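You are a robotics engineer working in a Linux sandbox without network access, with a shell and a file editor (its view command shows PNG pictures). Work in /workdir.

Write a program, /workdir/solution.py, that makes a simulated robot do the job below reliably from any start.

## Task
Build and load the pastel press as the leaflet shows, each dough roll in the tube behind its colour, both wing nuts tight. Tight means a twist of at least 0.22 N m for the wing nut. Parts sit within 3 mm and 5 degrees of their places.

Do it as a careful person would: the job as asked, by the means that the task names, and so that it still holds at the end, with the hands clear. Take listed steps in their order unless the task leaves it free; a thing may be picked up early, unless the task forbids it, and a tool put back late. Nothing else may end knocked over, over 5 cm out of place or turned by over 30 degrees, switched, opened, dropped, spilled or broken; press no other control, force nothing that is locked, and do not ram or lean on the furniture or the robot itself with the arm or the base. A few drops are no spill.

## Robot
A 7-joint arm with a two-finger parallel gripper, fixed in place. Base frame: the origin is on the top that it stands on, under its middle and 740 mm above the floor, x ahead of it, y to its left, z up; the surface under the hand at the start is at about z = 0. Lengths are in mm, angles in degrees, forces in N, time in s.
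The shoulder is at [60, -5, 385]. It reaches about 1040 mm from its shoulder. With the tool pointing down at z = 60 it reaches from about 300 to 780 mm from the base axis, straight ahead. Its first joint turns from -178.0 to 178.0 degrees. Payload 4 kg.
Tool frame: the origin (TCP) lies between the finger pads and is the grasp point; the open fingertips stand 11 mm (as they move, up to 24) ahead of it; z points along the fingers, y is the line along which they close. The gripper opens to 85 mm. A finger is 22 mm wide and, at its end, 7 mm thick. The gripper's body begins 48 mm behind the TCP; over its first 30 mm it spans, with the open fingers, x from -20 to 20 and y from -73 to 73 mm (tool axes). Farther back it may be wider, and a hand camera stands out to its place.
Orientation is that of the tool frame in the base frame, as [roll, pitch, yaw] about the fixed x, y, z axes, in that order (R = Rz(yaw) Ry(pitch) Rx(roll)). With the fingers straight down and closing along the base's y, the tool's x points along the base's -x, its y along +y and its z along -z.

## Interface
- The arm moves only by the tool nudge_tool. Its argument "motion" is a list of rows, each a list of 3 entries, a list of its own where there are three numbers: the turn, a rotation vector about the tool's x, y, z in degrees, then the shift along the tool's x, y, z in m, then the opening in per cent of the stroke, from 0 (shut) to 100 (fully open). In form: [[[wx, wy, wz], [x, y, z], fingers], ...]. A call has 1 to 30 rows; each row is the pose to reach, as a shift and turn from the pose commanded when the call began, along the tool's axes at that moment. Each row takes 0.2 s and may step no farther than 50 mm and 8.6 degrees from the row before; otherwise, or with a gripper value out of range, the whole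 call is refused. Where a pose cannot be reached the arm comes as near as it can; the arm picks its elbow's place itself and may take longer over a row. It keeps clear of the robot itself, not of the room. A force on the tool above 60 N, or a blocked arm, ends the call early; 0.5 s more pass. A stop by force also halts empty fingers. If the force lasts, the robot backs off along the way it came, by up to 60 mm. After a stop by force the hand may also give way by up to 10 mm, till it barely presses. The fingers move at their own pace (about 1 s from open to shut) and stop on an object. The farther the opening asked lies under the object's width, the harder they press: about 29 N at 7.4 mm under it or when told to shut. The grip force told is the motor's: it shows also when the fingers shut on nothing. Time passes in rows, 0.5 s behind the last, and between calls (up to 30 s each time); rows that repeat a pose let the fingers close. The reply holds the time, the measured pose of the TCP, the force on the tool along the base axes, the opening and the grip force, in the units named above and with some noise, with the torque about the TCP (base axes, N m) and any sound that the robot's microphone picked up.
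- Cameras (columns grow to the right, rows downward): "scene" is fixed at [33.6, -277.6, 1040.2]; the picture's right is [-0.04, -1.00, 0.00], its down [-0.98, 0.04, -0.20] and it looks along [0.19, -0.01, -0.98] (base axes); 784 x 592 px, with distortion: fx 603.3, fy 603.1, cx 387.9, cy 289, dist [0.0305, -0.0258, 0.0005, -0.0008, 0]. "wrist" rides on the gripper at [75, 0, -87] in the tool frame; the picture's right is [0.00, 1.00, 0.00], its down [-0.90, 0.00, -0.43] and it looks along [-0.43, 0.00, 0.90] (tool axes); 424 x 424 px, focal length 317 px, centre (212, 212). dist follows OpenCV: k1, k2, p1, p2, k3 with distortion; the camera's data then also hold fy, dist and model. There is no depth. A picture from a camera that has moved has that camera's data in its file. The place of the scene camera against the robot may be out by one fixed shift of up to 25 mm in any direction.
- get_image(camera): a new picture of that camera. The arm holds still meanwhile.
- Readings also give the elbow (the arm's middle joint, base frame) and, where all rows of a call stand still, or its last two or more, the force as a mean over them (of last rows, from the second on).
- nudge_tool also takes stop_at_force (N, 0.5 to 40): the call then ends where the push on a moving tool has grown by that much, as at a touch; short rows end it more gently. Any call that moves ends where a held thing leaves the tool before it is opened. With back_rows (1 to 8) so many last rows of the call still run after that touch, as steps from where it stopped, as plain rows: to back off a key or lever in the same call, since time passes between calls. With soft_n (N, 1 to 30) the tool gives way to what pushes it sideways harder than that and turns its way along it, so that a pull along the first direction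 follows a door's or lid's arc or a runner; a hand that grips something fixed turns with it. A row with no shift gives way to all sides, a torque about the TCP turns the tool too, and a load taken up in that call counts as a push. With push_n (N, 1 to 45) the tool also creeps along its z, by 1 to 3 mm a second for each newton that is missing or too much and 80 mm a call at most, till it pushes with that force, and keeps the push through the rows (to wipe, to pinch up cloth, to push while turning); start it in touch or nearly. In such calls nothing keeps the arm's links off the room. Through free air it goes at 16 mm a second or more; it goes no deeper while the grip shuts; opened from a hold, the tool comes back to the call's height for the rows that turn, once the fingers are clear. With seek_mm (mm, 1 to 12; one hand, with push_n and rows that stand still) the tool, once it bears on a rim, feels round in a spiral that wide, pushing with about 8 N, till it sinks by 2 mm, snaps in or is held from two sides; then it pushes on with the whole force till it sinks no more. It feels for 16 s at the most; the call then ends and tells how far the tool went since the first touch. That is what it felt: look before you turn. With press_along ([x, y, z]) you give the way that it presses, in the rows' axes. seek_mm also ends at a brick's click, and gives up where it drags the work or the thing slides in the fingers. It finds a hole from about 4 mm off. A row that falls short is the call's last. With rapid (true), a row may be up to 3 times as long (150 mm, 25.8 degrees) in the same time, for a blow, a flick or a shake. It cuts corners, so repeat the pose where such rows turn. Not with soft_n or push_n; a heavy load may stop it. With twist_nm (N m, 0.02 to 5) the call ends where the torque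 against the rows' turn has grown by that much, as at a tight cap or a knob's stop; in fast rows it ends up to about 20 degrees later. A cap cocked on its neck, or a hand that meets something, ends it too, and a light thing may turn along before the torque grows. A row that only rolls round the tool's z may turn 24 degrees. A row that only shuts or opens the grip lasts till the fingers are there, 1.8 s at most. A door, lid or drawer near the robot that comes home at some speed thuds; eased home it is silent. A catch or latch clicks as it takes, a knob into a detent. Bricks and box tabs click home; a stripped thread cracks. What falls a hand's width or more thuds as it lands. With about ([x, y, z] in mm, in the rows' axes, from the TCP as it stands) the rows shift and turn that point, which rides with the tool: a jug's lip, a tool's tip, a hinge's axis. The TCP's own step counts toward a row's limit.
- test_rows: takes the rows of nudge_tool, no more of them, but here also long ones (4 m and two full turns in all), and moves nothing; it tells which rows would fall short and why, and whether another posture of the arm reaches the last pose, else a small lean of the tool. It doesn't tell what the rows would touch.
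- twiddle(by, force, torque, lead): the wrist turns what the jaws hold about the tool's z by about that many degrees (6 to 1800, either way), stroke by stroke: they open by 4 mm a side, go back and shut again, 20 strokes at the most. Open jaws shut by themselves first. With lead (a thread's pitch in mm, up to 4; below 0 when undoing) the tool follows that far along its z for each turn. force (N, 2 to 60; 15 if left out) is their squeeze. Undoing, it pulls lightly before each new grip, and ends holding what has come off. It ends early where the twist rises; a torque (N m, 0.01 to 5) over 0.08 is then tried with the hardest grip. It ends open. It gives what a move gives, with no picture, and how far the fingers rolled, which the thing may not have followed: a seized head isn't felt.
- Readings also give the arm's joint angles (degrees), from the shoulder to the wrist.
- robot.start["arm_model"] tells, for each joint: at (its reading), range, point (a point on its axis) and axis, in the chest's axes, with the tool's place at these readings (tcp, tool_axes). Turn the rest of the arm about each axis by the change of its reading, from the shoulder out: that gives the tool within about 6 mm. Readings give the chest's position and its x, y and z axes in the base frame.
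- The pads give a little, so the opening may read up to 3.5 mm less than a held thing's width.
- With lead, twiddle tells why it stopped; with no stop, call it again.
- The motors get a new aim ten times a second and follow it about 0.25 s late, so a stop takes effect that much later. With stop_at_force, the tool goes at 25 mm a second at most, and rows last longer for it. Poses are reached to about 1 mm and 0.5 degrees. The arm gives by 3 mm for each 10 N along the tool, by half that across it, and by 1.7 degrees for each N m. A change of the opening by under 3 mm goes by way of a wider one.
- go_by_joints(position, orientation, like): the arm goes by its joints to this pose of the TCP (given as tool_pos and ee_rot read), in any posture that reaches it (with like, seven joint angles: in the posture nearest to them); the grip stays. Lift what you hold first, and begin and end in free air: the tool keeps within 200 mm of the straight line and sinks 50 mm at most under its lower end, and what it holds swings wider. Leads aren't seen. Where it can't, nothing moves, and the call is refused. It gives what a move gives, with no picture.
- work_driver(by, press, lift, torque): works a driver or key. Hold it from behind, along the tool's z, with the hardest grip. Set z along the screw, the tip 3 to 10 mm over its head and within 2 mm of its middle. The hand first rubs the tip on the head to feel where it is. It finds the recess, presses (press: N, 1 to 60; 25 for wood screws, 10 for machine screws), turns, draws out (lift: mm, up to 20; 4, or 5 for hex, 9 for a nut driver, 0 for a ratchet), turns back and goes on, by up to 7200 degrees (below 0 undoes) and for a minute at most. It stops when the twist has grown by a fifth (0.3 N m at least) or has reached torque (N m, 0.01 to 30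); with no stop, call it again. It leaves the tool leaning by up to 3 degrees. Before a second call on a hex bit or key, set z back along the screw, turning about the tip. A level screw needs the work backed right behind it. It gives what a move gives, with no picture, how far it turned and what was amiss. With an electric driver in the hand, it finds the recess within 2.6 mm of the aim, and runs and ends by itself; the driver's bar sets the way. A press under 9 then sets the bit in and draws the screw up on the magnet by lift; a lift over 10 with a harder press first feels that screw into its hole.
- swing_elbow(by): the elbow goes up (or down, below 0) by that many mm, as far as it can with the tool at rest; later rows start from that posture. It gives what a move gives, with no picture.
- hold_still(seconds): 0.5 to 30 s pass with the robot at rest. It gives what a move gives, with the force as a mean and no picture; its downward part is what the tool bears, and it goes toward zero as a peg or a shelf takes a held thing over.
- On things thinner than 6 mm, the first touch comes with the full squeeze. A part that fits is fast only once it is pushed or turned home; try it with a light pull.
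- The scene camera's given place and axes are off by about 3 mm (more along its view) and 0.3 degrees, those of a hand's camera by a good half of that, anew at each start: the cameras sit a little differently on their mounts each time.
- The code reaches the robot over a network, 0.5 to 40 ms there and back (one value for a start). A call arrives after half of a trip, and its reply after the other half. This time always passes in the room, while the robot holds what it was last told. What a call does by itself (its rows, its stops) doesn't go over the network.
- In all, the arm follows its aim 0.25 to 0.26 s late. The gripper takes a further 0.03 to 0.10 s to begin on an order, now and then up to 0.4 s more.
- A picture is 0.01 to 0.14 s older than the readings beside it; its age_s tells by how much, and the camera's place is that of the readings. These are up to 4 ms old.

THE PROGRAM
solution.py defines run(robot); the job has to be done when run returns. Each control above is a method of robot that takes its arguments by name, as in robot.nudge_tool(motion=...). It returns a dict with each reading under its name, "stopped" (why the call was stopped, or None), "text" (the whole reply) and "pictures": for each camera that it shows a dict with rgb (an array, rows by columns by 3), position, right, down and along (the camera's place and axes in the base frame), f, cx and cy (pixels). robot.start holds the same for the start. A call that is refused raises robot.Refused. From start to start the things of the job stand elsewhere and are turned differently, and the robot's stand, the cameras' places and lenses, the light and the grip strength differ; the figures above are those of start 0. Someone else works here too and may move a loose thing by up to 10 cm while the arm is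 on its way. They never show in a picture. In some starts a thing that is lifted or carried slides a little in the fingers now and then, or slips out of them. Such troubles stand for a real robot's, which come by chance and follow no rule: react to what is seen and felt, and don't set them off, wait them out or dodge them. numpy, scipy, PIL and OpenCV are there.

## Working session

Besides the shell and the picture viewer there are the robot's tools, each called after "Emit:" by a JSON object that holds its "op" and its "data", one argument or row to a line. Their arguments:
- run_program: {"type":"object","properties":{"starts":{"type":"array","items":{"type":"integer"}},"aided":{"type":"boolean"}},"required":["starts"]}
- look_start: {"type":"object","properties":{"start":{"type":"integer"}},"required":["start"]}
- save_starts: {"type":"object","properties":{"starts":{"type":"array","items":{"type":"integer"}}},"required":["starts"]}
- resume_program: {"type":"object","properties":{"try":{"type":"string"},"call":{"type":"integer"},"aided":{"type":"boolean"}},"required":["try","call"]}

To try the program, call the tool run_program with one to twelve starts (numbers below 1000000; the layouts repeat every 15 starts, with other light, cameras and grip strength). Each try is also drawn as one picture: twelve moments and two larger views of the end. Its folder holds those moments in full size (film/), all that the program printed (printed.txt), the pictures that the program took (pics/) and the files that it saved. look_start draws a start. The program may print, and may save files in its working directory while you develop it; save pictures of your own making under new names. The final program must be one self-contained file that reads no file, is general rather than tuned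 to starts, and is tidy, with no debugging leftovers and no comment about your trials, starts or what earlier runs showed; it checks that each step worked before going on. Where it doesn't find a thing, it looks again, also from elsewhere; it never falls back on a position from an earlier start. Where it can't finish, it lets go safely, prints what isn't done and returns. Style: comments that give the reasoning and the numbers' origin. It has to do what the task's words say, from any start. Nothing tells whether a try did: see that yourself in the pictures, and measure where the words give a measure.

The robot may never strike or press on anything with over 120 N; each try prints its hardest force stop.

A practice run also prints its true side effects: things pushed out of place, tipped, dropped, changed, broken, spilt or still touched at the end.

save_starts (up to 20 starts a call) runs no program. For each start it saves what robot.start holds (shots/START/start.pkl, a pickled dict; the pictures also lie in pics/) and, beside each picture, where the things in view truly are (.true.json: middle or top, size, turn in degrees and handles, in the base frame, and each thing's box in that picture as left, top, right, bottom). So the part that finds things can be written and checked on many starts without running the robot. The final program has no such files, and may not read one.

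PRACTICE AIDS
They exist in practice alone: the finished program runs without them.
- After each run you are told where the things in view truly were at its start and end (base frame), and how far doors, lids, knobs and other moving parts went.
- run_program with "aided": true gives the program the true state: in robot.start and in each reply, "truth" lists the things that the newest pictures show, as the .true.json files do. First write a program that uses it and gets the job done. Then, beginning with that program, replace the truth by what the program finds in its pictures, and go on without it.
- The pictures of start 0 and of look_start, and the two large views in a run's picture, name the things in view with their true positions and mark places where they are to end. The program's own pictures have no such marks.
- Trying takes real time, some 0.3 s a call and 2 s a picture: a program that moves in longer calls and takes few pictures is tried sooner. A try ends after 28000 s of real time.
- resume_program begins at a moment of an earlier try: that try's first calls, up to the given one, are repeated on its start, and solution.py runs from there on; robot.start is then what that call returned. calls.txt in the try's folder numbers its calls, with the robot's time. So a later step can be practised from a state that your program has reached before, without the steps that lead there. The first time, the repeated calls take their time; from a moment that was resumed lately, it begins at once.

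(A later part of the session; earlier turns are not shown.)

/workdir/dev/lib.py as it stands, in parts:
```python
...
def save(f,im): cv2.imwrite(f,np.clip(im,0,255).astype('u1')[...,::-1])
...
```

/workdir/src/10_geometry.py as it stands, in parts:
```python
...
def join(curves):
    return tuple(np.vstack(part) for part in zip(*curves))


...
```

```bash
cd /workdir; ls; wc -l src/* dev/*; cat src/10_geometry.py src/20_models.py
```

```text
__pycache__
dev
pics
runs
shots
solution.py
src
start0
v
  156 src/10_geometry.py
  160 src/20_models.py
  183 src/30_vision.py
   57 src/40_kinematics.py
   34 dev/base.py
    3 dev/build.sh
   18 dev/cam.py
   23 dev/exp1.py
   31 dev/lib.py
   26 dev/log.py
   12 dev/mont.py
   18 dev/rect.py
   16 dev/shape.py
   16 dev/t1.py
   39 dev/t2.py
   26 dev/t3.py
  818 total
import cv2
import numpy as np
from scipy import ndimage
from scipy.spatial.transform import Rotation

# ---------------------------------------------------------------------------
# Geometry. Lengths are in mm, angles in degrees; a pose is a 4 x 4 matrix.
# ---------------------------------------------------------------------------

X, Y, Z = np.eye(3)


def unit(v):
    return v / np.maximum(np.linalg.norm(v, axis=-1, keepdims=True), 1e-9)


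def pose(place=(0, 0, 0), axes=None):
    T = np.eye(4)
    T[:3, 3] = place
    if axes is not None:
        T[:3, :3] = axes
    return T


def shift(x, y, z):
    return pose((x, y, z))


def turn(axis, degrees=1.0):
    """The pose that turns by degrees times the length of axis."""
    return pose(axes=cv2.Rodrigues(np.radians(np.asarray(axis, float) * degrees))[0])


def turn_vector(T):
    return Rotation.from_matrix(T[:3, :3]).as_rotvec(degrees=True)


def inverse(T):
    return pose(-T[:3, :3].T @ T[:3, 3], T[:3, :3].T)


def apply(T, points):
    return np.asarray(points, float) @ T[:3, :3].T + T[:3, 3]


def heading(v):
    return np.degrees(np.arctan2(v[1], v[0]))


def angle_between(a, b):
    return np.degrees(np.arccos(np.clip(unit(a) @ unit(b), -1, 1)))


def flat_pose(x, y, z, yaw):
    return shift(x, y, z) @ turn(Z, yaw)


def difference(A, B):
    """Shift and turn from pose A to pose B, in A's axes."""
    D = inverse(A) @ B
    return D[:3, 3], turn_vector(D)


def between(A, B, share):
    move, rotation = difference(A, B)
    return A @ pose(move * share) @ turn(rotation, share)


class Solid:
    """A box, or a cylinder along its own z, given by its middle and half sizes."""

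    def __init__(self, T, half, is_round):
        self.T, self.half, self.is_round = T, np.array(half, float), is_round

    def moved(self, T):
        return Solid(T @ self.T, self.half, self.is_round)

    def distance(self, points):
        """Signed distance of the points from the surface, below 0 inside."""
        p = (points - self.T[:3, 3]) @ self.T[:3, :3]
        if self.is_round:
            d = np.stack([np.hypot(p[..., 0], p[..., 1]) - self.half[0],
                          np.abs(p[..., 2]) - self.half[2]], -1)
        else:
            d = np.abs(p) - self.half
        return np.linalg.norm(np.maximum(d, 0), axis=-1) + np.minimum(d.max(-1), 0)

    def hides(self, points, eye, grow):
        """Which points the solid, grown by that much, hides from the eye."""
        p = (points - self.T[:3, 3]) @ self.T[:3, :3]
        d = (eye - points) @ self.T[:3, :3]
        d[np.abs(d) < 1e-9] = 1e-9
        half = self.half + grow
        a, b = (-half - p) / d, (half - p) / d
        enter, leave = np.minimum(a, b), np.maximum(a, b)
        if self.is_round:
            dd = (d[:, :2] ** 2).sum(1)
            mid = -(p[:, :2] * d[:, :2]).sum(1) / dd
            square = mid ** 2 - ((p[:, :2] ** 2).sum(1) - half[0] ** 2) / dd
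            width = np.where(square > 0, np.sqrt(np.abs(square)), -1)
            enter[:, :2], leave[:, :2] = (mid - width)[:, None], (mid + width)[:, None]
        return np.maximum(enter.max(1), 0) < np.minimum(leave.min(1), 1)

    def surface(self, step):
        """Points on the surface, about a step apart."""
        ticks = [np.linspace(-h, h, int(np.ceil(2 * h / step)) + 1) for h in self.half]
        if self.is_round:
            r = self.half[0]
            rings = [(r, z) for z in ticks[2]]
            rings += [(s, z) for s in np.arange(0, r - step / 2, step) for z in ticks[2][[0, -1]]]
            p = np.vstack([circle(0, 0, z, s, step)[0] for s, z in rings])
        else:
            p = np.stack(np.meshgrid(*ticks), -1).reshape(-1, 3)
            p = p[(np.abs(p) > self.half - 1e-6).any(1)]
        return apply(self.T, p)


def box(x, y, z):
    """A box from its ranges along the three axes."""
    low, high = np.sort([x, y, z]).T
    return Solid(pose((low + high) / 2), (high - low) / 2, False)


def cylinder(radius, z, x=0, y=0):
    return Solid(shift(x, y, (z[0] + z[1]) / 2), (radius, radius, abs(z[1] - z[0]) / 2), True)


def line(a, b, step=3.0):
    """Points and tangents along a straight edge; its corners are left out."""
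    a, b = np.array(a, float), np.array(b, float)
    n = max(int(np.linalg.norm(b - a) / step), 1)
    return a + np.outer((np.arange(n) + 0.5) / n, b - a), np.tile(unit(b - a), (n, 1))


def circle(x, y, z, radius, step=1.6):
    n = max(int(2 * np.pi * radius / step), 8)
    a = np.arange(n) * 2 * np.pi / n
    c, s = np.cos(a), np.sin(a)
    return np.c_[x + radius * c, y + radius * s, np.full(n, z)], np.c_[-s, c, np.zeros(n)]


def join(curves):
    return tuple(np.vstack(part) for part in zip(*curves))


def rectangle(x, y, z, corner=0.0, step=3.0):
    """The four sides of a level rectangle, less its rounded corners."""
    return join([line((x[0] + corner, v, z), (x[1] - corner, v, z), step) for v in y]
                + [line((u, y[0] + corner, z), (u, y[1] - corner, z), step) for u in x])


def box_edges(x, y, z, corner=1.0, step=3.0):
    return join([rectangle(x, y, h, corner, step) for h in z]
                + [line((u, v, z[0]), (u, v, z[1]), step) for u in x for v in y])


# ---------------------------------------------------------------------------
# The parts, as measured in close hand-camera pictures. Each one's origin is in
# the middle of its underside, with x along its length.
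# ---------------------------------------------------------------------------

BOARD_TOP = 8.0
PLATE_TOP = 18.0                      # of the press base
SLAB_TOP = PLATE_TOP + 16.0
BLOCK_TOP = SLAB_TOP + 22.0
TUBE_TOP = SLAB_TOP + 55.0
ROLL_TOP = SLAB_TOP + 38.0
RAM_TOP = ROLL_TOP + 40.0
BAR_TOP = RAM_TOP + 16.0
STUD_TOP = 140.0
STUDS = (-92.0, 92.0)
BORES = (-54.0, -18.0, 18.0, 54.0)    # of the block; the colour chips lie in front of them
CHIP_Y = -43.5
NUT_HEIGHT = 12.0
RACK_COLUMNS = (-78.0, -26.0, 26.0, 78.0)
RACK_ROWS = {"roll": -58.0, "ram": 0.0, "tube": 58.0}
RACK_TOP = 10.0


class Model:
    """A part's solids, the edges that it shows, and the cylinders whose outline it shows."""

    def __init__(self, name, solids, edges, outlined=(), rounded=(), is_round=False):
        self.name, self.solids, self.outlined, self.is_round = name, solids, outlined, is_round
        # A rounded edge shows only where the side under it faces away: (curve, outward normals).
        self.rounded = rounded
        self.points, self.tangents = join(edges)
        self.surface = np.vstack([s.surface(max(4.0, s.half.max() / 12)) for s in solids])
        self.middle = (self.surface.min(0) + self.surface.max(0)) / 2
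        self.size = np.ptp(self.surface, axis=0)
        self.radius = np.linalg.norm(self.surface - self.middle, axis=1).max()

    def contour(self, eye):
        """Edge points and tangents for an eye at that place in the part's frame."""
        curves = [(self.points, self.tangents)]
        for (points, tangents), outward in self.rounded:
            far = ((eye - points) * outward).sum(1) < 0
            curves.append((points[far], tangents[far]))
        for c in self.outlined:
            middle, (r, _, h) = c.T[:3, 3], c.half
            to_eye = (eye - middle) * (1, 1, 0)
            near = r / np.linalg.norm(to_eye)
            if near < 0.9:
                e = unit(to_eye)
                for side in (-1, 1):
                    p = middle + r * (near * e + side * np.sqrt(1 - near ** 2) * np.cross(Z, e))
                    curves.append(line(p - h * Z, p + h * Z, 2.0))
        return join(curves)


def plank(name, length, width, height, holes=()):
    ranges = (-length / 2, length / 2), (-width / 2, width / 2), (0, height)
    rims = [circle(x, 0, height, r) for x, r in holes]
    return Model(name, [box(*ranges)], [box_edges(*ranges)] + rims)


def make_base():
    # The plate's edges are rounded: its outline runs 4 mm over its foot and 2 mm under its top.
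    plate = (-110, 110), (-55, 55), (4, PLATE_TOP - 2)
    studs = [cylinder(5, (PLATE_TOP, STUD_TOP - 1), x) for x in STUDS]
    threads = [cylinder(5, (104, STUD_TOP - 1), x) for x in STUDS]
    rim = box((-80, 80), (-30, 30), (PLATE_TOP - 2, PLATE_TOP + 4))
    label = PLATE_TOP + 0.3
    edges = [rectangle(*plate[:2], 4, corner=4), rectangle((-80.3, 80.3), (-53, -34), label, 1, 2)]
    edges += [rectangle((x - 14, x + 14), (CHIP_Y - 7, CHIP_Y + 7), label, 3.5, 2) for x in BORES]
    edges += [circle(x, 0, STUD_TOP, 4.0, 0.8) for x in STUDS]
    rounded = [(line((-106, 55 * s, 16), (106, 55 * s, 16)), s * Y) for s in (-1, 1)]
    rounded += [(line((110 * s, -51, 16), (110 * s, 51, 16)), s * X) for s in (-1, 1)]
    return Model("base", [box(*plate), rim] + studs, edges, threads, rounded)


def make_rack():
    body = (-105, 105), (-85, 85), (0, RACK_TOP)
    holes = [circle(x, RACK_ROWS["ram"], RACK_TOP, 8.5, 1.0) for x in RACK_COLUMNS]
    return Model("rack", [box(*body)], [rectangle(*body[:2], RACK_TOP, 2, 5)] + holes)


def make_turned(name, steps, rims):
    solids = [cylinder(r, z) for r, z in steps]
    return Model(name, solids, [circle(0, 0, z, r) for r, z in rims], solids, is_round=True)


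def make_nut():
    hub = cylinder(11, (0, NUT_HEIGHT))
    wings = [box((side * 9, side * 23), (-2.5, 2.5), (5, 20)) for side in (-1, 1)]
    edges = [circle(0, 0, NUT_HEIGHT, 11, 1.2), circle(0, 0, 0, 11), circle(0, 0, NUT_HEIGHT, 5, 1.0)]
    edges += [line((side * 13, y, 20), (side * 22, y, 20), 1.2) for side in (-1, 1) for y in (-2.5, 2.5)]
    return Model("wing nut", [hub] + wings, edges, [hub])


BOARD = Model("board", [box((-380, 380), (-115, 115), (0, BOARD_TOP))],
              [rectangle((-380, 380), (-115, 115), BOARD_TOP, 2, 8)])
RACK = make_rack()
BASE = make_base()
SLAB = plank("slab", 150, 50, 16)
BLOCK = plank("block", 212, 44, 22, [(x, 11.5) for x in BORES] + [(x, 5.5) for x in STUDS])
BAR = plank("bar", 212, 30, 16, [(x, 5.6) for x in STUDS])
TUBE = make_turned("tube", [(11, (0, 55))], [(11, 0), (11, 55), (8.5, 55), (8.5, 0)])
ROLL = make_turned("roll", [(7.5, (0, 38))], [(7.3, 0), (7.3, 38)])
RAM = make_turned("ram", [(7.5, (0, 26)), (11, (26, 40))], [(7.3, 0), (11, 26), (10.8, 40)])
NUT = make_nut()


class Thing:
    """A part of the job and where it is believed to be."""

    def __init__(self, model, T, colour=None):
        self.model, self.T, self.colour = model, T, colour

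    def __str__(self):
        return f"{self.colour} {self.model.name}" if self.colour else self.model.name

    @property
    def middle(self):
        return apply(self.T, self.model.middle)

    def solids(self):
        return [s.moved(self.T) for s in self.model.solids]


# ---------------------------------------------------------------------------
# The hand, in the tool frame, from the data sheet and side views of it.
# ---------------------------------------------------------------------------

STROKE = 85.0
PAD_HALF = 11.0
# The hand camera's place and axes (right, down, along): it looks in by 25.5 degrees.
MOUNT = shift(75, 0, -87.4) @ turn(Y, -25.5) @ turn(Z, 90)


def fingertip(opening):
    """How far the tips stand ahead of the TCP: they swing on links 57 mm long."""
    return np.sqrt(57.2 ** 2 - (opening / 2 - 5.2) ** 2) - 32.6


def finger_solids(opening):
    tip, y = fingertip(opening), opening / 2
    pads = [box((-PAD_HALF, PAD_HALF), (s * y, s * (y + 7)), (tip - 38, tip)) for s in (-1, 1)]
    backs = [box((-8, 8), (s * (y + 7), s * (y + 13.5)), (tip - 38, tip - 6)) for s in (-1, 1)]
    return pads + backs


def body_solids(opening):
    tip, y = fingertip(opening), opening / 2
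    links = []
    for s in (-1, 1):
        links += [box((-17.5, 17.5), (s * y, s * (y + 15)), (tip - 52, tip - 38)),
                  box((-14, 14), (s * y, s * (y + 32)), (tip - 62, tip - 41)),
                  box((-14, 14), (0, s * max(y + 32, 56)), (tip - 82, tip - 62)),
                  box((-14, 14), (0, s * max(y + 32, 67)), (-92, tip - 82))]
    camera = Solid(MOUNT @ shift(0, 0, -13), (13, 13, 12), False)
    return links + [box((-20, 20), (-42, 42), (-101, -48)), cylinder(39, (-300, -101)),
                    box((-54, -30), (-19, 19), (-119, -82)), camera, box((37, 70), (-6, 6), (-126, -104)),
                    box((33, 78), (-46, 46), (-165, -139))]
```

```bash
cd /workdir; cat src/30_vision.py src/40_kinematics.py
```

```text
# ---------------------------------------------------------------------------
# Seeing: a part's edges are projected into the pictures and its pose is moved
# till they lie on the edges found there.
# ---------------------------------------------------------------------------

class View:
    """A picture, freed of distortion, with the camera's pose and the hand in front of it."""

    def __init__(self, picture):
        self.focal = np.array([picture["f"], picture.get("fy", picture["f"])])
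        self.centre = np.array([picture["cx"], picture["cy"]]) - 0.5    # counted from a pixel's middle
        rgb = picture["rgb"]
        if "dist" in picture:
            K = np.array([[self.focal[0], 0, self.centre[0]], [0, self.focal[1], self.centre[1]], [0, 0, 1]])
            rgb = cv2.undistort(rgb, K, np.array(picture["dist"], float))
        self.rgb = rgb.astype(np.float32)
        self.smooth = cv2.GaussianBlur(self.rgb, (0, 0), 0.6)
        u, _, vt = np.linalg.svd(np.c_[picture["right"], picture["down"], picture["along"]])
        self.given = pose(picture["position"], u @ vt)
        self.T = self.given
        self.tool = None
        self.hand = []

    @property
    def eye(self):
        return self.T[:3, 3]

    def project(self, points):
        p = (points - self.eye) @ self.T[:3, :3]
        return p[..., :2] / np.maximum(p[..., 2:], 1.0) * self.focal + self.centre

    def ray(self, pixels):
        p = (np.asarray(pixels, float) - self.centre) / self.focal
        return np.concatenate([p, np.ones_like(p[..., :1])], -1) @ self.T[:3, :3].T

    def on_level(self, pixels, z):
        d = self.ray(pixels)
        return self.eye + d * (z - self.eye[2]) / np.minimum(d[..., 2:], -1e-3)

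    def inside(self, pixels, border=3):
        return ((pixels > border) & (pixels < np.array(self.rgb.shape[1::-1]) - 1 - border)).all(-1)

    def sees(self, points, others=()):
        """Which points are in the picture and hidden neither by the hand nor by other solids."""
        seen = self.inside(self.project(points))
        for solids, grow in ((self.hand, 1.5), (others, -0.4)):
            for solid in solids:
                seen[seen] = ~solid.hides(points[seen], self.eye, grow)
        return seen

    def sample(self, pixels, image=None):
        """The image's values at an array of pixel places."""
        image = self.smooth if image is None else image
        flat = pixels.reshape(-1, 2).astype(np.float32)
        # remap takes maps with sides under 32768 only, so the list is folded.
        folded = np.pad(flat, ((0, -len(flat) % 512 + 512), (0, 0))).reshape(-1, 512, 2)
        values = cv2.remap(image, folded, None, cv2.INTER_LINEAR, borderMode=cv2.BORDER_REPLICATE)
        return values.reshape(-1, *image.shape[2:])[:len(flat)].reshape(pixels.shape[:-1] + image.shape[2:])

    def contour(self, model, T, others=()):
        """The visible edge points of a part, with their pixels and normals in the picture."""
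        points, tangents = model.contour(apply(inverse(T), self.eye))
        points, tangents = apply(T, points), tangents @ T[:3, :3].T
        seen = self.sees(points, [s.moved(T) for s in model.solids] + list(others))
        points, tangents = points[seen], tangents[seen]
        pixels = self.project(points)
        along = self.project(points + 0.1 * tangents) - pixels
        # An edge seen nearly end-on is crowded into few pixels and has no direction.
        scale = 0.1 * self.focal[0] / np.linalg.norm(points - self.eye, axis=1)
        keep = np.linalg.norm(along, axis=1) > 0.3 * scale
        along = unit(along[keep])
        return points[keep], pixels[keep], np.c_[-along[:, 1], along[:, 0]]

    def find_edges(self, pixels, normals, reach):
        """Offset in pixels along each normal to the nearest clear edge, and its weight (0 to 1)."""
        steps = np.arange(-np.ceil(reach) - 1.5, np.ceil(reach) + 1.6, 0.5)
        sideways = normals[:, ::-1] * (1, -1)
        grid = pixels[:, None] + steps[:, None] * normals[:, None]
        left, mid, right = (self.sample(grid + s * sideways[:, None]) for s in (-1, 0, 1))
        profile = (left + mid + right) / 3
        across = np.linalg.norm(profile[:, 2:] - profile[:, :-2], axis=2)
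        lengthwise = np.linalg.norm(right - left, axis=2)[:, 1:-1] / 2
        # A step counts against the local brightness, as edges in shade are fainter.
        floor = 2.0 + 0.025 * profile[:, 1:-1].mean(2)
        before, here, after = across[:, :-2], across[:, 1:-1], across[:, 2:]
        steps, floor, lengthwise = steps[2:-2], floor[:, 1:-1], lengthwise[:, 1:-1]
        clear = (here >= before) & (here > after) & (here > floor) & (lengthwise < 0.6 * here)
        strength = clear * here / (here + 2 * floor)
        best = np.argmax(strength * np.exp(-0.5 * (steps / (0.8 * reach)) ** 2), axis=1)
        i = np.arange(len(best)), best
        bend = np.minimum(before[i] - 2 * here[i] + after[i], -1e-6)
        return steps[best] + np.clip(0.25 * (before[i] - after[i]) / bend, -0.25, 0.25), strength[i]

    def slopes(self, points, normals):
        """How many pixels each point moves along its normal per mm along the base axes."""
        p = (points - self.eye) @ self.T[:3, :3]
        n = normals * self.focal / p[:, 2:]
        return np.c_[n, -(n * p[:, :2]).sum(1) / p[:, 2]] @ self.T[:3, :3].T


def edge_equations(view, model, T, others, reach, pivot):
    """Rows that tie a small shift and turn of the part about the pivot to the edges' offsets."""
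    points, pixels, normals = view.contour(model, T, others)
    offsets, weights = view.find_edges(pixels, normals, reach)
    slopes = view.slopes(points, normals)
    return np.c_[slopes, np.radians(np.cross(points - pivot, slopes))], offsets, weights


def robust_solve(A, b, weights, stiffness, pull, scale):
    """Least squares with a prior, in which rows far off by the scale count little."""
    x = np.zeros(A.shape[1])
    for _ in range(4):
        # Edge points scatter by about 0.3 pixel and neighbours err alike: 0.6 pixel each.
        w = weights / (1 + ((b - A @ x) / scale) ** 2) ** 2 / 0.6 ** 2
        H = (A * w[:, None]).T @ A + stiffness
        x = np.linalg.solve(H, A.T @ (w * b) + pull)
    return x, H


def moved_about(T, pivot, step):
    return pose(pivot + step[:3]) @ turn(step[3:]) @ pose(-pivot) @ T


def support(views, model, T, others=()):
    """The share of the part's visible edge points that lie on an edge, and their number."""
    hits = []
    for view in views:
        _, pixels, normals = view.contour(model, T, others)
        offsets, weights = view.find_edges(pixels, normals, 1.0)
        hits.append(np.minimum(weights / 0.5, 1) * np.exp(-0.5 * (offsets / 0.9) ** 2))
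    hits = np.concatenate(hits)
    return hits.sum() / (len(hits) + 5), len(hits)


def fit(views, model, T, spread, others=(), reaches=(5, 3, 2, 1.5, 1.5), axes=np.eye(3), pivot=None):
    """The part's pose that best fits the views.

    spread holds how far the pose may be from T: mm along and degrees about the given axes.
    """
    pivot = apply(T, model.middle) if pivot is None else pivot
    frame = np.kron(np.eye(2), axes)
    stiffness = frame @ np.diag(1 / np.square(np.array(spread, float))) @ frame.T
    total = np.zeros(6)
    for reach in reaches:
        now = moved_about(T, pivot, total)
        rows = [edge_equations(v, model, now, others, reach, pivot + total[:3]) for v in views]
        A, b, w = (np.concatenate(part) for part in zip(*rows))
        total += robust_solve(A, b, w, stiffness, -stiffness @ total, 0.6 * reach)[0]
    return moved_about(T, pivot, total)


def calibrate(views, things, spreads):
    """The hand camera's true pose against its given one, from parts seen from several sides.

    The parts' poses and the camera's are fitted together; views and things are updated.
    """
    # The mount is off by about 2 mm and 0.2 degrees.
    spread = np.concatenate([[2.5, 2.5, 2.5, 0.3, 0.3, 0.3]] + list(spreads))
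    stiffness = np.diag(1 / np.square(spread))
    starts, pivots = [t.T for t in things], [t.middle for t in things]
    total = np.zeros(len(spread))
    for reach in (5, 4, 3, 2, 1.5, 1.5, 1.5):
        rows = []
        for view in views:
            for i, thing in enumerate(things):
                others = [s for t in things if t is not thing for s in t.solids()]
                J, b, w = edge_equations(view, thing.model, thing.T, others, reach, thing.middle)
                A = np.zeros((len(b), len(total)))
                A[:, 6 * i + 6:6 * i + 12] = J
                # Moving the camera shows like moving the part the other way.
                about_eye = J[:, 3:] + np.radians(np.cross(thing.middle - view.eye, J[:, :3]))
                A[:, :6] = -np.c_[J[:, :3] @ view.T[:3, :3], about_eye @ view.T[:3, :3]]
                rows.append((A, b, w))
        A, b, w = (np.concatenate(part) for part in zip(*rows))
        total += robust_solve(A, b, w, stiffness, -stiffness @ total, 0.6 * reach)[0]
        correction = pose(total[:3]) @ turn(total[3:6])
        for view in views:
            view.T = view.given @ correction
        for i, thing in enumerate(things):
            thing.T = moved_about(starts[i], pivots[i], total[6 * i + 6:6 * i + 12])
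    return correction


# ---------------------------------------------------------------------------
# The arm's geometry, for judging poses and ways before they are tried.
# ---------------------------------------------------------------------------

class Kinematics:
    """The arm with its elbow straight up (third joint at 0), which has a closed-form solution."""

    def __init__(self, model, chest):
        self.range = np.array(model["range"], float)
        points, axes = np.array(model["point"]) + chest, unit(np.array(model["axis"]))
        tool = pose(np.array(model["tcp"]) + chest, np.array(model["tool_axes"]).T)
        # Turn every joint back to 0, where the arm stands straight up.
        T, upright = np.eye(4), []
        for point, axis, reading in zip(points, axes, model["at"]):
            upright.append(apply(T, point))
            T = T @ pose(point) @ turn(axis, -reading) @ pose(-point)
        tool = T @ tool
        self.shoulder = np.array([*upright[0][:2], upright[1][2]])
        self.upper_arm = upright[3][2] - upright[1][2]
        self.forearm = upright[5][2] - upright[3][2]
        self.hand = tool[2, 3] - upright[5][2]
        self.sideways = upright[5][1] - upright[0][1]
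        self.flange = turn(Z, heading(tool[:3, 0]))

    def wrist(self, T):
        return apply(T, (0, 0, -self.hand))

    def joints(self, T):
        """Joint angles for a tool pose, or None where the arm is too short or too long for it."""
        w = self.wrist(T) - self.shoulder
        out = np.sqrt(max(w[0] ** 2 + w[1] ** 2 - self.sideways ** 2, 1.0))
        a, b = self.upper_arm, self.forearm
        cosine = (out ** 2 + w[2] ** 2 - a * a - b * b) / (2 * a * b)
        if abs(cosine) >= 1:
            return None
        elbow = np.arccos(cosine)
        pitch = np.arctan2(out, w[2]) - np.arctan2(b * np.sin(elbow), a + b * cosine)
        q1, q2, q4 = heading(w) - heading((out, self.sideways)), np.degrees(pitch), np.degrees(elbow)
        R = turn(Y, -q2 - q4) @ turn(Z, -q1) @ T @ self.flange.T
        return np.array([q1, q2, 0, q4, -heading(R[:2, 2]), angle_between(R[:3, 2], Z),
                         -heading((-R[2, 0], R[2, 1]))])

    def tool(self, q):
        T = pose(self.shoulder) @ turn(Z, q[0]) @ turn(Y, q[1]) @ shift(0, self.sideways, self.upper_arm)
        T = T @ turn(Y, q[3]) @ shift(0, 0, self.forearm) @ turn(Z, -q[4]) @ turn(Y, q[5])
        return T @ turn(Z, -q[6]) @ shift(0, 0, self.hand) @ self.flange

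    def slack(self, T):
        """Degrees left to the nearest joint limit or to a straight elbow or wrist; below 0 if none."""
        q = self.joints(T)
        if q is None:
            return -90.0
        # Near full stretch 20 degrees of the elbow are only 11 mm; a folded one gives 5 mm a degree.
        return min(150 - abs(q[0]), q[3] - 20, 3 * (self.range[3, 1] - 2 - q[3]), 110 - abs(q[4]),
                   q[5] - 12, self.range[5, 1] - 6 - q[5], self.range[6, 1] - 8 - abs(q[6]))
```

```bash
cd /workdir; cat dev/lib.py dev/log.py dev/build.sh dev/exp1.py; cat shots/0/pics/000_scene.true.json | head -80
```

```text
import glob,pickle,sys
for f in sorted(glob.glob('/workdir/src/[0-9]*.py')): exec(compile(open(f).read(),f,'exec'))
np.set_printoptions(precision=2,suppress=True,linewidth=200)
def L(f): return pickle.load(open(f,'rb'))
def save(f,im): cv2.imwrite(f,np.clip(im,0,255).astype('u1')[...,::-1])
def draw(v,things,s=2,others=(),crop=None,label=None):
    im=cv2.resize(np.clip(v.rgb,0,255).astype('u1'),None,fx=s,fy=s,interpolation=cv2.INTER_CUBIC)
    allp=[]
    for t in things:
        ot=[q for u in things if u is not t for q in u.solids()]+list(others)
        P,px,n=v.contour(t.model,t.T,ot)
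        if not len(P): continue
        allp.append(px)
        o,w=v.find_edges(px,n,1.5)
        for p,oo,ww in zip(px,o,w):
            q=np.round((p+0.5)*s-0.5).astype(int)
            c=(0,255,0) if ww>0 and abs(oo)<0.5 else ((255,255,0) if ww>0 and abs(oo)<1.2 else (255,0,0))
            im[q[1]:q[1]+1+(s>2),q[0]:q[0]+1+(s>2)]=c
    if crop:
        c=v.project(things[0].middle)*s; h=crop*s//2
        im=np.pad(im,((h*2,h*2),(h*2,h*2),(0,0)))
        c=np.clip(c,-h,424*s+h).astype(int)+2*h
        im=im[c[1]-h:c[1]+h,c[0]-h:c[0]+h].copy()
    if label: cv2.putText(im,label,(3,12),0,0.45,(255,0,255))
    return im
def grid(ims,cols):
    h=max(i.shape[0] for i in ims);w=max(i.shape[1] for i in ims)
    W=np.zeros((h*((len(ims)+cols-1)//cols),w*cols,3),'u1')
    for k,i in enumerate(ims): W[k//cols*h:k//cols*h+i.shape[0],k%cols*w:k%cols*w+i.shape[1]]=i
    return W
def desc(T): return '%s yaw %.2f tilt %s'%(T[:3,3],heading(T[:3,0]),np.degrees(T[:2,2]))


# ---- development only ----
import pickle as _pickle, time as _time
np.set_printoptions(precision=2,suppress=True,linewidth=200)
class _Log:
    def __init__(s,r):
        s._r=r; s.start=r.start; s.Refused=r.Refused; s.n=0; s.f=open('log.pkl','wb'); s.txt=open('log.txt','w')
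        s._put('start',{},r.start)
    def _put(s,name,kw,rep):
        _pickle.dump((s.n,name,kw,rep),s.f); s.f.flush()
        k={a:b for a,b in kw.items() if a!='motion'}
        if 'motion' in kw: k['rows']=len(kw['motion']); m=kw['motion'][-1]; k['last']=[np.round(m[0],1).tolist(),np.round(np.array(m[1])*1000,2).tolist(),round(m[2],1)]
        t=' | '.join(l for l in rep['text'].split('\n') if not l.startswith(('chest','elbow','joints allow')))
        print(s.n,name,k,'=>',t,file=s.txt,flush=True)
    def __getattr__(s,name):
        f=getattr(s._r,name)
        def g(**kw):
            try: rep=f(**kw)
            except s.Refused as e:
                print(s.n,name,'REFUSED',e,file=s.txt,flush=True); s.n+=1; raise
            s.n+=1; s._put(name,kw,rep); return rep
        return g
_run=run
def run(robot):
    _run(_Log(robot))
#!/bin/bash
# build.sh [extra dev files]: solution.py from src, with the logger when extras are given
cd /workdir; cat src/[0-9]*.py "$@" > solution.py; python3 -m py_compile solution.py
def measured(r): return pose(r['tool_pos'],Rotation.from_euler('xyz',r['ee_rot'],degrees=True).as_matrix())
def run(robot):
    k=Kinematics(robot.start['arm_model'],robot.start['chest position'])
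    T=flat_pose(400,0,250,30)@turn(X,180); q=k.joints(T)
    st={'c':T}
    out=open('out.txt','w')
    def rows(tag,Ts,g=100,**kw):
        m=[[list(w),list(d/1000),g] for d,w in (difference(st['c'],T) for T in Ts)]
        st['r']=r=robot.nudge_tool(motion=m,**kw); st['c']=Ts[-1]
        print(tag,np.r_[measured(r)[:3,3]-Ts[-1][:3,3],difference(Ts[-1],measured(r))[1]].round(1),r['t'],file=out,flush=True)
    robot.go_by_joints(position=list(T[:3,3]),orientation=list(Rotation.from_matrix(T[:3,:3]).as_euler('xyz',degrees=True)),like=list(q))
    for i in range(3): rows('zero',[T])
    for i in range(2): rows('zero3',[T]*3)
    for i in range(2): rows('grip',[T]*3,g=50+i*20)
    for s in (0.1,0.3,0.6,1.5):
        for i in range(5): T=shift(s,0,0)@T; rows(f'x{s}',[T],g=70)
    for i in range(5): T=shift(0,0,-5)@T; rows('z5',[T],g=70)
    for i in range(4): rows('z5x4',[shift(0,0,-2*j)@T for j in range(1,5)],g=70); T=st['c']
    for i in range(4): T=shift(0,0,-5)@T; rows('z5 hold',[T]*4,g=70)
    for i in range(4): T=shift(0,0,10)@T; rows('z10 stop',[T],g=70,stop_at_force=5)
    for i in range(4): T=shift(0,0,-10)@T; rows('z10 soft',[T],g=70,soft_n=3)
    for i in range(4): T=T@turn(Z,20); rows('roll',[T],g=70)
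    for i in range(4): rows('push',[T]*2,g=70,push_n=3); T=st['c']
{"time_s": 0.0, "things": [{"name": "pastel press base", "centre": [150.0, -217.0, 76.0], "size": [220.0, 110.0, 140.0], "yaw": -156.0, "tilt": 2, "foot_top_z": [2.0, 150.0], "box": [284, 263, 398, 407]}, {"name": "plaster slab", "centre": [182.0, 0.0, 16.0], "size": [150.0, 50.0, 16.0], "yaw": -90.0, "tilt": 0, "foot_top_z": [8.0, 24.0], "box": [167, 304, 258, 337]}, {"name": "mould block", "centre": [262.0, 5.0, 19.0], "size": [212.0, 44.0, 22.0], "yaw": -90.0, "tilt": 0, "foot_top_z": [8.0, 30.0], "box": [145, 259, 274, 291]}, {"name": "pressure bar", "centre": [332.0, 0.0, 16.0], "size": [212.0, 30.0, 16.0], "yaw": -90.0, "tilt": 0, "foot_top_z": [8.0, 24.0], "box": [152, 224, 276, 247]}, {"name": "mould tube", "centre": [300.0, -427.0, 36.0], "size": [22.0, 22.0, 55.0], "yaw": -90.0, "tilt": 0, "foot_top_z": [8.0, 63.0], "box": [452, 232, 468, 251]}, {"name": "yellow dough roll", "centre": [184.0, -531.0, 27.0], "size": [15.0, 15.0, 38.0], "yaw": -90.0, "tilt": 0, "foot_top_z": [8.0, 46.0], "box": [519, 301, 532, 313]}, {"name": "ram", "centre": [-5.0, -313.0, 20.0], "size": [22.0, 22.0, 40.0], "yaw": 93.0, "tilt": 0, "foot_top_z": [0.0, 40.0], "box": [394, 419, 408, 433]}, {"name": "mould tube", "centre": [300.0, -479.0, 36.0], "size": [22.0, 22.0, 55.0], "yaw": -90.0, "tilt": 0, "foot_top_z": [8.0, 63.0], "box": [481, 230, 500, 250]}, {"name": "blue dough roll", "centre": [184.0, -427.0, 27.0], "size": [15.0, 15.0, 38.0], "yaw": -90.0, "tilt": 0, "foot_top_z": [8.0, 46.0], "box": [458, 303, 469, 315]}, {"name": "ram", "centre": [112.0, -503.0, 20.0], "size": [22.0, 22.0, 40.0], "yaw": -40.0, "tilt": 0, "foot_top_z": [0.0, 40.0], "box": [505, 343, 519, 356]}, {"name": "mould tube", "centre": [300.0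, -531.0, 36.0], "size": [22.0, 22.0, 55.0], "yaw": -90.0, "tilt": 0, "foot_top_z": [8.0, 63.0], "box": [511, 229, 530, 249]}, {"name": "brown dough roll", "centre": [184.0, -583.0, 27.0], "size": [15.0, 15.0, 38.0], "yaw": -90.0, "tilt": 0, "foot_top_z": [8.0, 46.0], "box": [549, 300, 562, 311]}, {"name": "ram", "centre": [412.0, -504.0, 20.0], "size": [22.0, 22.0, 40.0], "yaw": -103.0, "tilt": 0, "foot_top_z": [0.0, 40.0], "box": [493, 172, 507, 190]}, {"name": "mould tube", "centre": [300.0, -583.0, 36.0], "size": [22.0, 22.0, 55.0], "yaw": -90.0, "tilt": 0, "foot_top_z": [8.0, 63.0], "box": [541, 227, 561, 248]}, {"name": "white dough roll", "centre": [184.0, -479.0, 27.0], "size": [15.0, 15.0, 38.0], "yaw": -90.0, "tilt": 0, "foot_top_z": [8.0, 46.0], "box": [488, 302, 500, 314]}, {"name": "ram", "centre": [267.0, -661.0, 20.0], "size": [22.0, 22.0, 40.0], "yaw": -126.0, "tilt": 0, "foot_top_z": [0.0, 40.0], "box": [587, 249, 605, 264]}]}
```

View /workdir/start0/pics/000_scene.png

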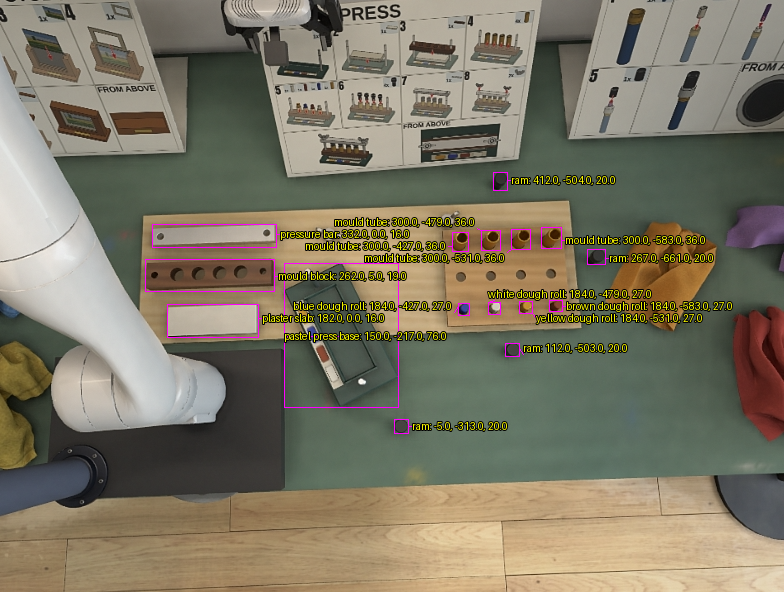

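```bash
cd /workdir; ls v runs runs/*; cat dev/mont.py; python3 - <<'E'
import json
for s in range(15):
    d=json.load(open(f'shots/{s}/pics/000_scene.true.json'))
    print(s,' | '.join(f"{t['name'].split()[-1] if 'roll' not in t['name'] else t['name'].split()[0]} {[int(c) for c in t['centre']]} y{t['yaw']:.0f} t{t['tilt']}" for t in d['things'] if t['name'] not in('mould tube',) and ('roll' not in t['name'] or 'blue' in t['name'] or 'brown' in t['name'])))
E
```

```text
runs:
002_start5
003_start0
004_start2
005_start5
006_start2
007_start2

runs/002_start5:
pics

runs/003_start0:
calls.txt
film
film.png
leaf0.pkl
leaf1.pkl
leaf10.pkl
leaf11.pkl
leaf2.pkl
leaf3.pkl
leaf4.pkl
leaf5.pkl
leaf6.pkl
leaf7.pkl
leaf8.pkl
leaf9.pkl
pics
printed.txt
solution.py

runs/004_start2:
bar.pkl
bar2.pkl
base_a.pkl
base_b.pkl
base_c.pkl
base_top.pkl
block.pkl
block2.pkl
calls.txt
dough.pkl
dough2.pkl
film
film.png
nut.pkl
nut2.pkl
pics
printed.txt
rack.pkl
rack2.pkl
ram.pkl
ram2.pkl
sc.pkl
solution.py
stud.pkl
stud2.pkl
tube.pkl
tube2.pkl

runs/005_start5:
calls.txt
film
film.png
hand0.pkl
hand1.pkl
hand2.pkl
hand3.pkl
hand4.pkl
hand5.pkl
handw0.pkl
handw1.pkl
handw2.pkl
handw3.pkl
handw4.pkl
handw5.pkl
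pics
printed.txt
solution.py

runs/006_start2:
calls.txt
film
film.png
log.pkl
log.txt
pics
printed.txt
solution.py

runs/007_start2:
calls.txt
film
film.png
log.pkl
log.txt
out.txt
pics
printed.txt
solution.py

v:
a.png
b.png
c.png
c0.png
c1.png
d.png
l0.png
l1.png
l2.png
m0.png
m1.png
m2.png
m3.png
w.png
import sys,pickle
from PIL import Image,ImageDraw
def mont(run,names,out,sc=2,cols=3):
    n=len(names); rows=(n+cols-1)//cols; S=int(424*sc)
    W=Image.new('RGB',(S*cols,S*rows))
    for i,nm in enumerate(names):
        p=pickle.load(open(f'{run}/{nm}.pkl','rb'))['pictures']['wrist']['rgb']
        im=Image.fromarray(p).resize((S,S),Image.BICUBIC); ImageDraw.Draw(im).text((5,5),nm,fill=(255,0,0))
        W.paste(im,((i%cols)*S,(i//cols)*S))
    W.save(out)
if __name__=='__main__':
    mont(sys.argv[1],sys.argv[4:],sys.argv[2],float(sys.argv[3]),2 if len(sys.argv)<=8 else 3)
0 base [150, -217, 76] y-156 t2 | slab [182, 0, 16] y-90 t0 | block [262, 5, 19] y-90 t0 | bar [332, 0, 16] y-90 t0 | ram [-5, -313, 20] y93 t0 | blue [184, -427, 27] y-90 t0 | ram [112, -503, 20] y-40 t0 | brown [184, -583, 27] y-90 t0 | ram [412, -504, 20] y-103 t0 | ram [267, -661, 20] y-126 t0
1 base [401, -94, 78] y-45 t0 | slab [222, -58, 14] y-138 t4 | block [252, 118, 19] y-45 t0 | bar [332, 134, 16] y128 t0 | ram [347, -300, 20] y-70 t0 | blue [503, -243, 27] y-45 t0 | ram [523, -383, 20] y-57 t0 | brown [613, -353, 27] y-45 t0 | ram [295, -175, 20] y-168 t0 | ram [513, -173, 28] y31 t0
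2 base [401, -94, 78] y-45 t0 | slab [199, 58, 16] y-45 t0 | block [252, 118, 19] y-45 t0 | bar [279, 232, 16] y132 t0 | ram [299, -259, 20] y112 t0 | blue [503, -243, 27] y-45 t0 | ram [504, -42, 28] y-77 t0 | brown [613, -353, 27] y-45 t0 | ram [266, -186, 20] y82 t0 | ram [555, -136, 28] y-150 t0
3 base [512, 49, 70] y-16 t0 | slab [277, 125, 14] y-120 t5 | block [95, 262, 19] y0 t0 | bar [100, 332, 16] y0 t0 | ram [696, 50, 20] y88 t0 | blue [527, 184, 27] y0 t0 | ram [600, 362, 28] y136 t0 | brown [683, 184, 27] y0 t0 | ram [453, 229, 28] y-156 t0 | ram [750, 288, 20] y-2 t0
4 base [181, -276, 77] y-177 t1 | slab [200, -92, 16] y-91 t0 | block [280, -88, 19] y-91 t0 | bar [376, -14, 16] y-87 t0 | ram [325, -293, 28] y28 t0 | blue [198, -519, 27] y-91 t0 | ram [117, -409, 20] y8 t0 | brown [196, -675, 27] y-91 t0 | ram [40, -707, 20] y-119 t0 | ram [340, -462, 28] y-138 t0
5 base [331, -204, 74] y-14 t2 | slab [199, 58, 16] y-45 t0 | block [252, 118, 19] y-45 t0 | bar [303, 197, 16] y-29 t0 | ram [526, -444, 20] y-52 t0 | blue [503, -243, 27] y-45 t0 | ram [564, -400, 20] y-139 t0 | brown [613, -353, 27] y-45 t0 | ram [651, -129, 28] y-46 t0 | ram [773, -155, 20] y-99 t180
6 base [354, 154, 76] y-77 t1 | slab [197, 134, 15] y-91 t5 | block [95, 262, 19] y0 t0 | bar [100, 332, 16] y0 t0 | ram [236, 356, 28] y81 t0 | blue [527, 184, 27] y0 t0 | ram [628, 127, 20] y33 t0 | brown [683, 184, 27] y0 t0 | ram [555, 124, 10] y8 t82 | ram [722, 346, 28] y-111 t0
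7 base [350, 217, 78] y0 t0 | slab [312, 73, 8] y-19 t0 | block [95, 262, 19] y0 t0 | bar [100, 332, 16] y0 t0 | ram [593, 443, 20] y-24 t0 | blue [527, 184, 27] y0 t0 | ram [552, 391, 20] y67 t0 | brown [683, 184, 27] y0 t0 | ram [666, 113, 10] y-2 t83 | ram [786, 143, 20] y-23 t0
8 base [520, -91, 74] y-77 t2 | slab [700, -182, 16] y180 t0 | block [705, -262, 19] y180 t0 | bar [700, -332, 16] y180 t0 | ram [308, -261, 28] y-15 t0 | blue [273, -184, 27] y180 t0 | ram [261, -391, 20] y42 t0 | brown [117, -184, 27] y180 t0 | ram [73, -249, 28] y-130 t0 | ram [309, -348, 28] y48 t0
9 base [217, 450, 78] y-90 t0 | slab [182, 700, 16] y-90 t0 | block [262, 705, 19] y-90 t0 | bar [332, 700, 16] y-90 t0 | ram [360, 252, 28] y84 t0 | blue [184, 273, 27] y-90 t0 | ram [22, 405, 20] y-129 t0 | brown [184, 117, 27] y-90 t0 | ram [95, 525, 20] y166 t0 | ram [342, 49, 10] y-131 t83
10 base [367, 129, 75] y-85 t3 | slab [242, 162, 16] y-83 t0 | block [89, 272, 19] y-2 t0 | bar [96, 341, 16] y-2 t0 | ram [239, 317, 28] y127 t0 | blue [518, 178, 27] y-2 t0 | ram [501, 88, 20] y140 t180 | brown [674, 173, 27] y-2 t0 | ram [468, 365, 28] y-170 t0 | ram [632, 12, 20] y103 t0
11 base [164, -297, 77] y-6 t1 | slab [182, -100, 16] y-90 t0 | block [262, -95, 19] y-90 t0 | bar [354, -5, 16] y-95 t0 | ram [108, -398, 20] y-112 t0 | blue [184, -527, 27] y-90 t0 | ram [371, -658, 28] y94 t0 | brown [184, -683, 27] y-90 t0 | ram [20, -701, 20] y46 t0 | ram [134, -496, 20] y-176 t0
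12 base [288, 103, 75] y59 t2 | slab [-5, 397, 13] y176 t9 | block [45, 262, 19] y0 t0 | bar [50, 332, 16] y0 t0 | ram [442, 198, 28] y31 t0 | blue [477, 184, 27] y0 t0 | ram [644, 438, 20] y105 t0 | brown [633, 184, 27] y0 t0 | ram [676, 280, 28] y-99 t0 | ram [505, 346, 28] y86 t0
13 base [144, -292, 76] y0 t1 | slab [176, -89, 16] y-89 t0 | block [256, -83, 19] y-89 t0 | bar [342, -68, 16] y-77 t0 | ram [326, -459, 28] y-128 t0 | blue [182, -515, 27] y-89 t0 | ram [336, -650, 28] y-165 t0 | brown [183, -671, 27] y-89 t0 | ram [198, -715, 28] y-154 t0 | ram [394, -498, 20] y169 t0
14 base [312, -62, 77] y50 t1 | slab [164, 93, 16] y-45 t0 | block [274, 272, 17] y-45 t16 | bar [270, 199, 16] y-45 t0 | ram [537, 24, 20] y10 t0 | blue [467, -207, 27] y-45 t0 | ram [371, -215, 20] y129 t0 | brown [578, -318, 27] y-45 t0 | ram [609, -64, 20] y-47 t0 | ram [517, -451, 20] y128 t0
```

```bash
cd /workdir; python3 dev/mont.py runs/004_start2 v/a.png 1.25 base_top base_a stud rack tube dough ram block nut nut2 bar base_c; python3 - <<'E'
from PIL import Image
W=Image.new('RGB',(523*4,395*4))
for s in range(15):
    W.paste(Image.open(f'/workdir/shots/{s}/pics/000_scene.png').resize((523,395),Image.LANCZOS),((s%4)*523,(s//4)*395))
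W.save('/workdir/v/b.png')
E
```

```text
(no output)
```

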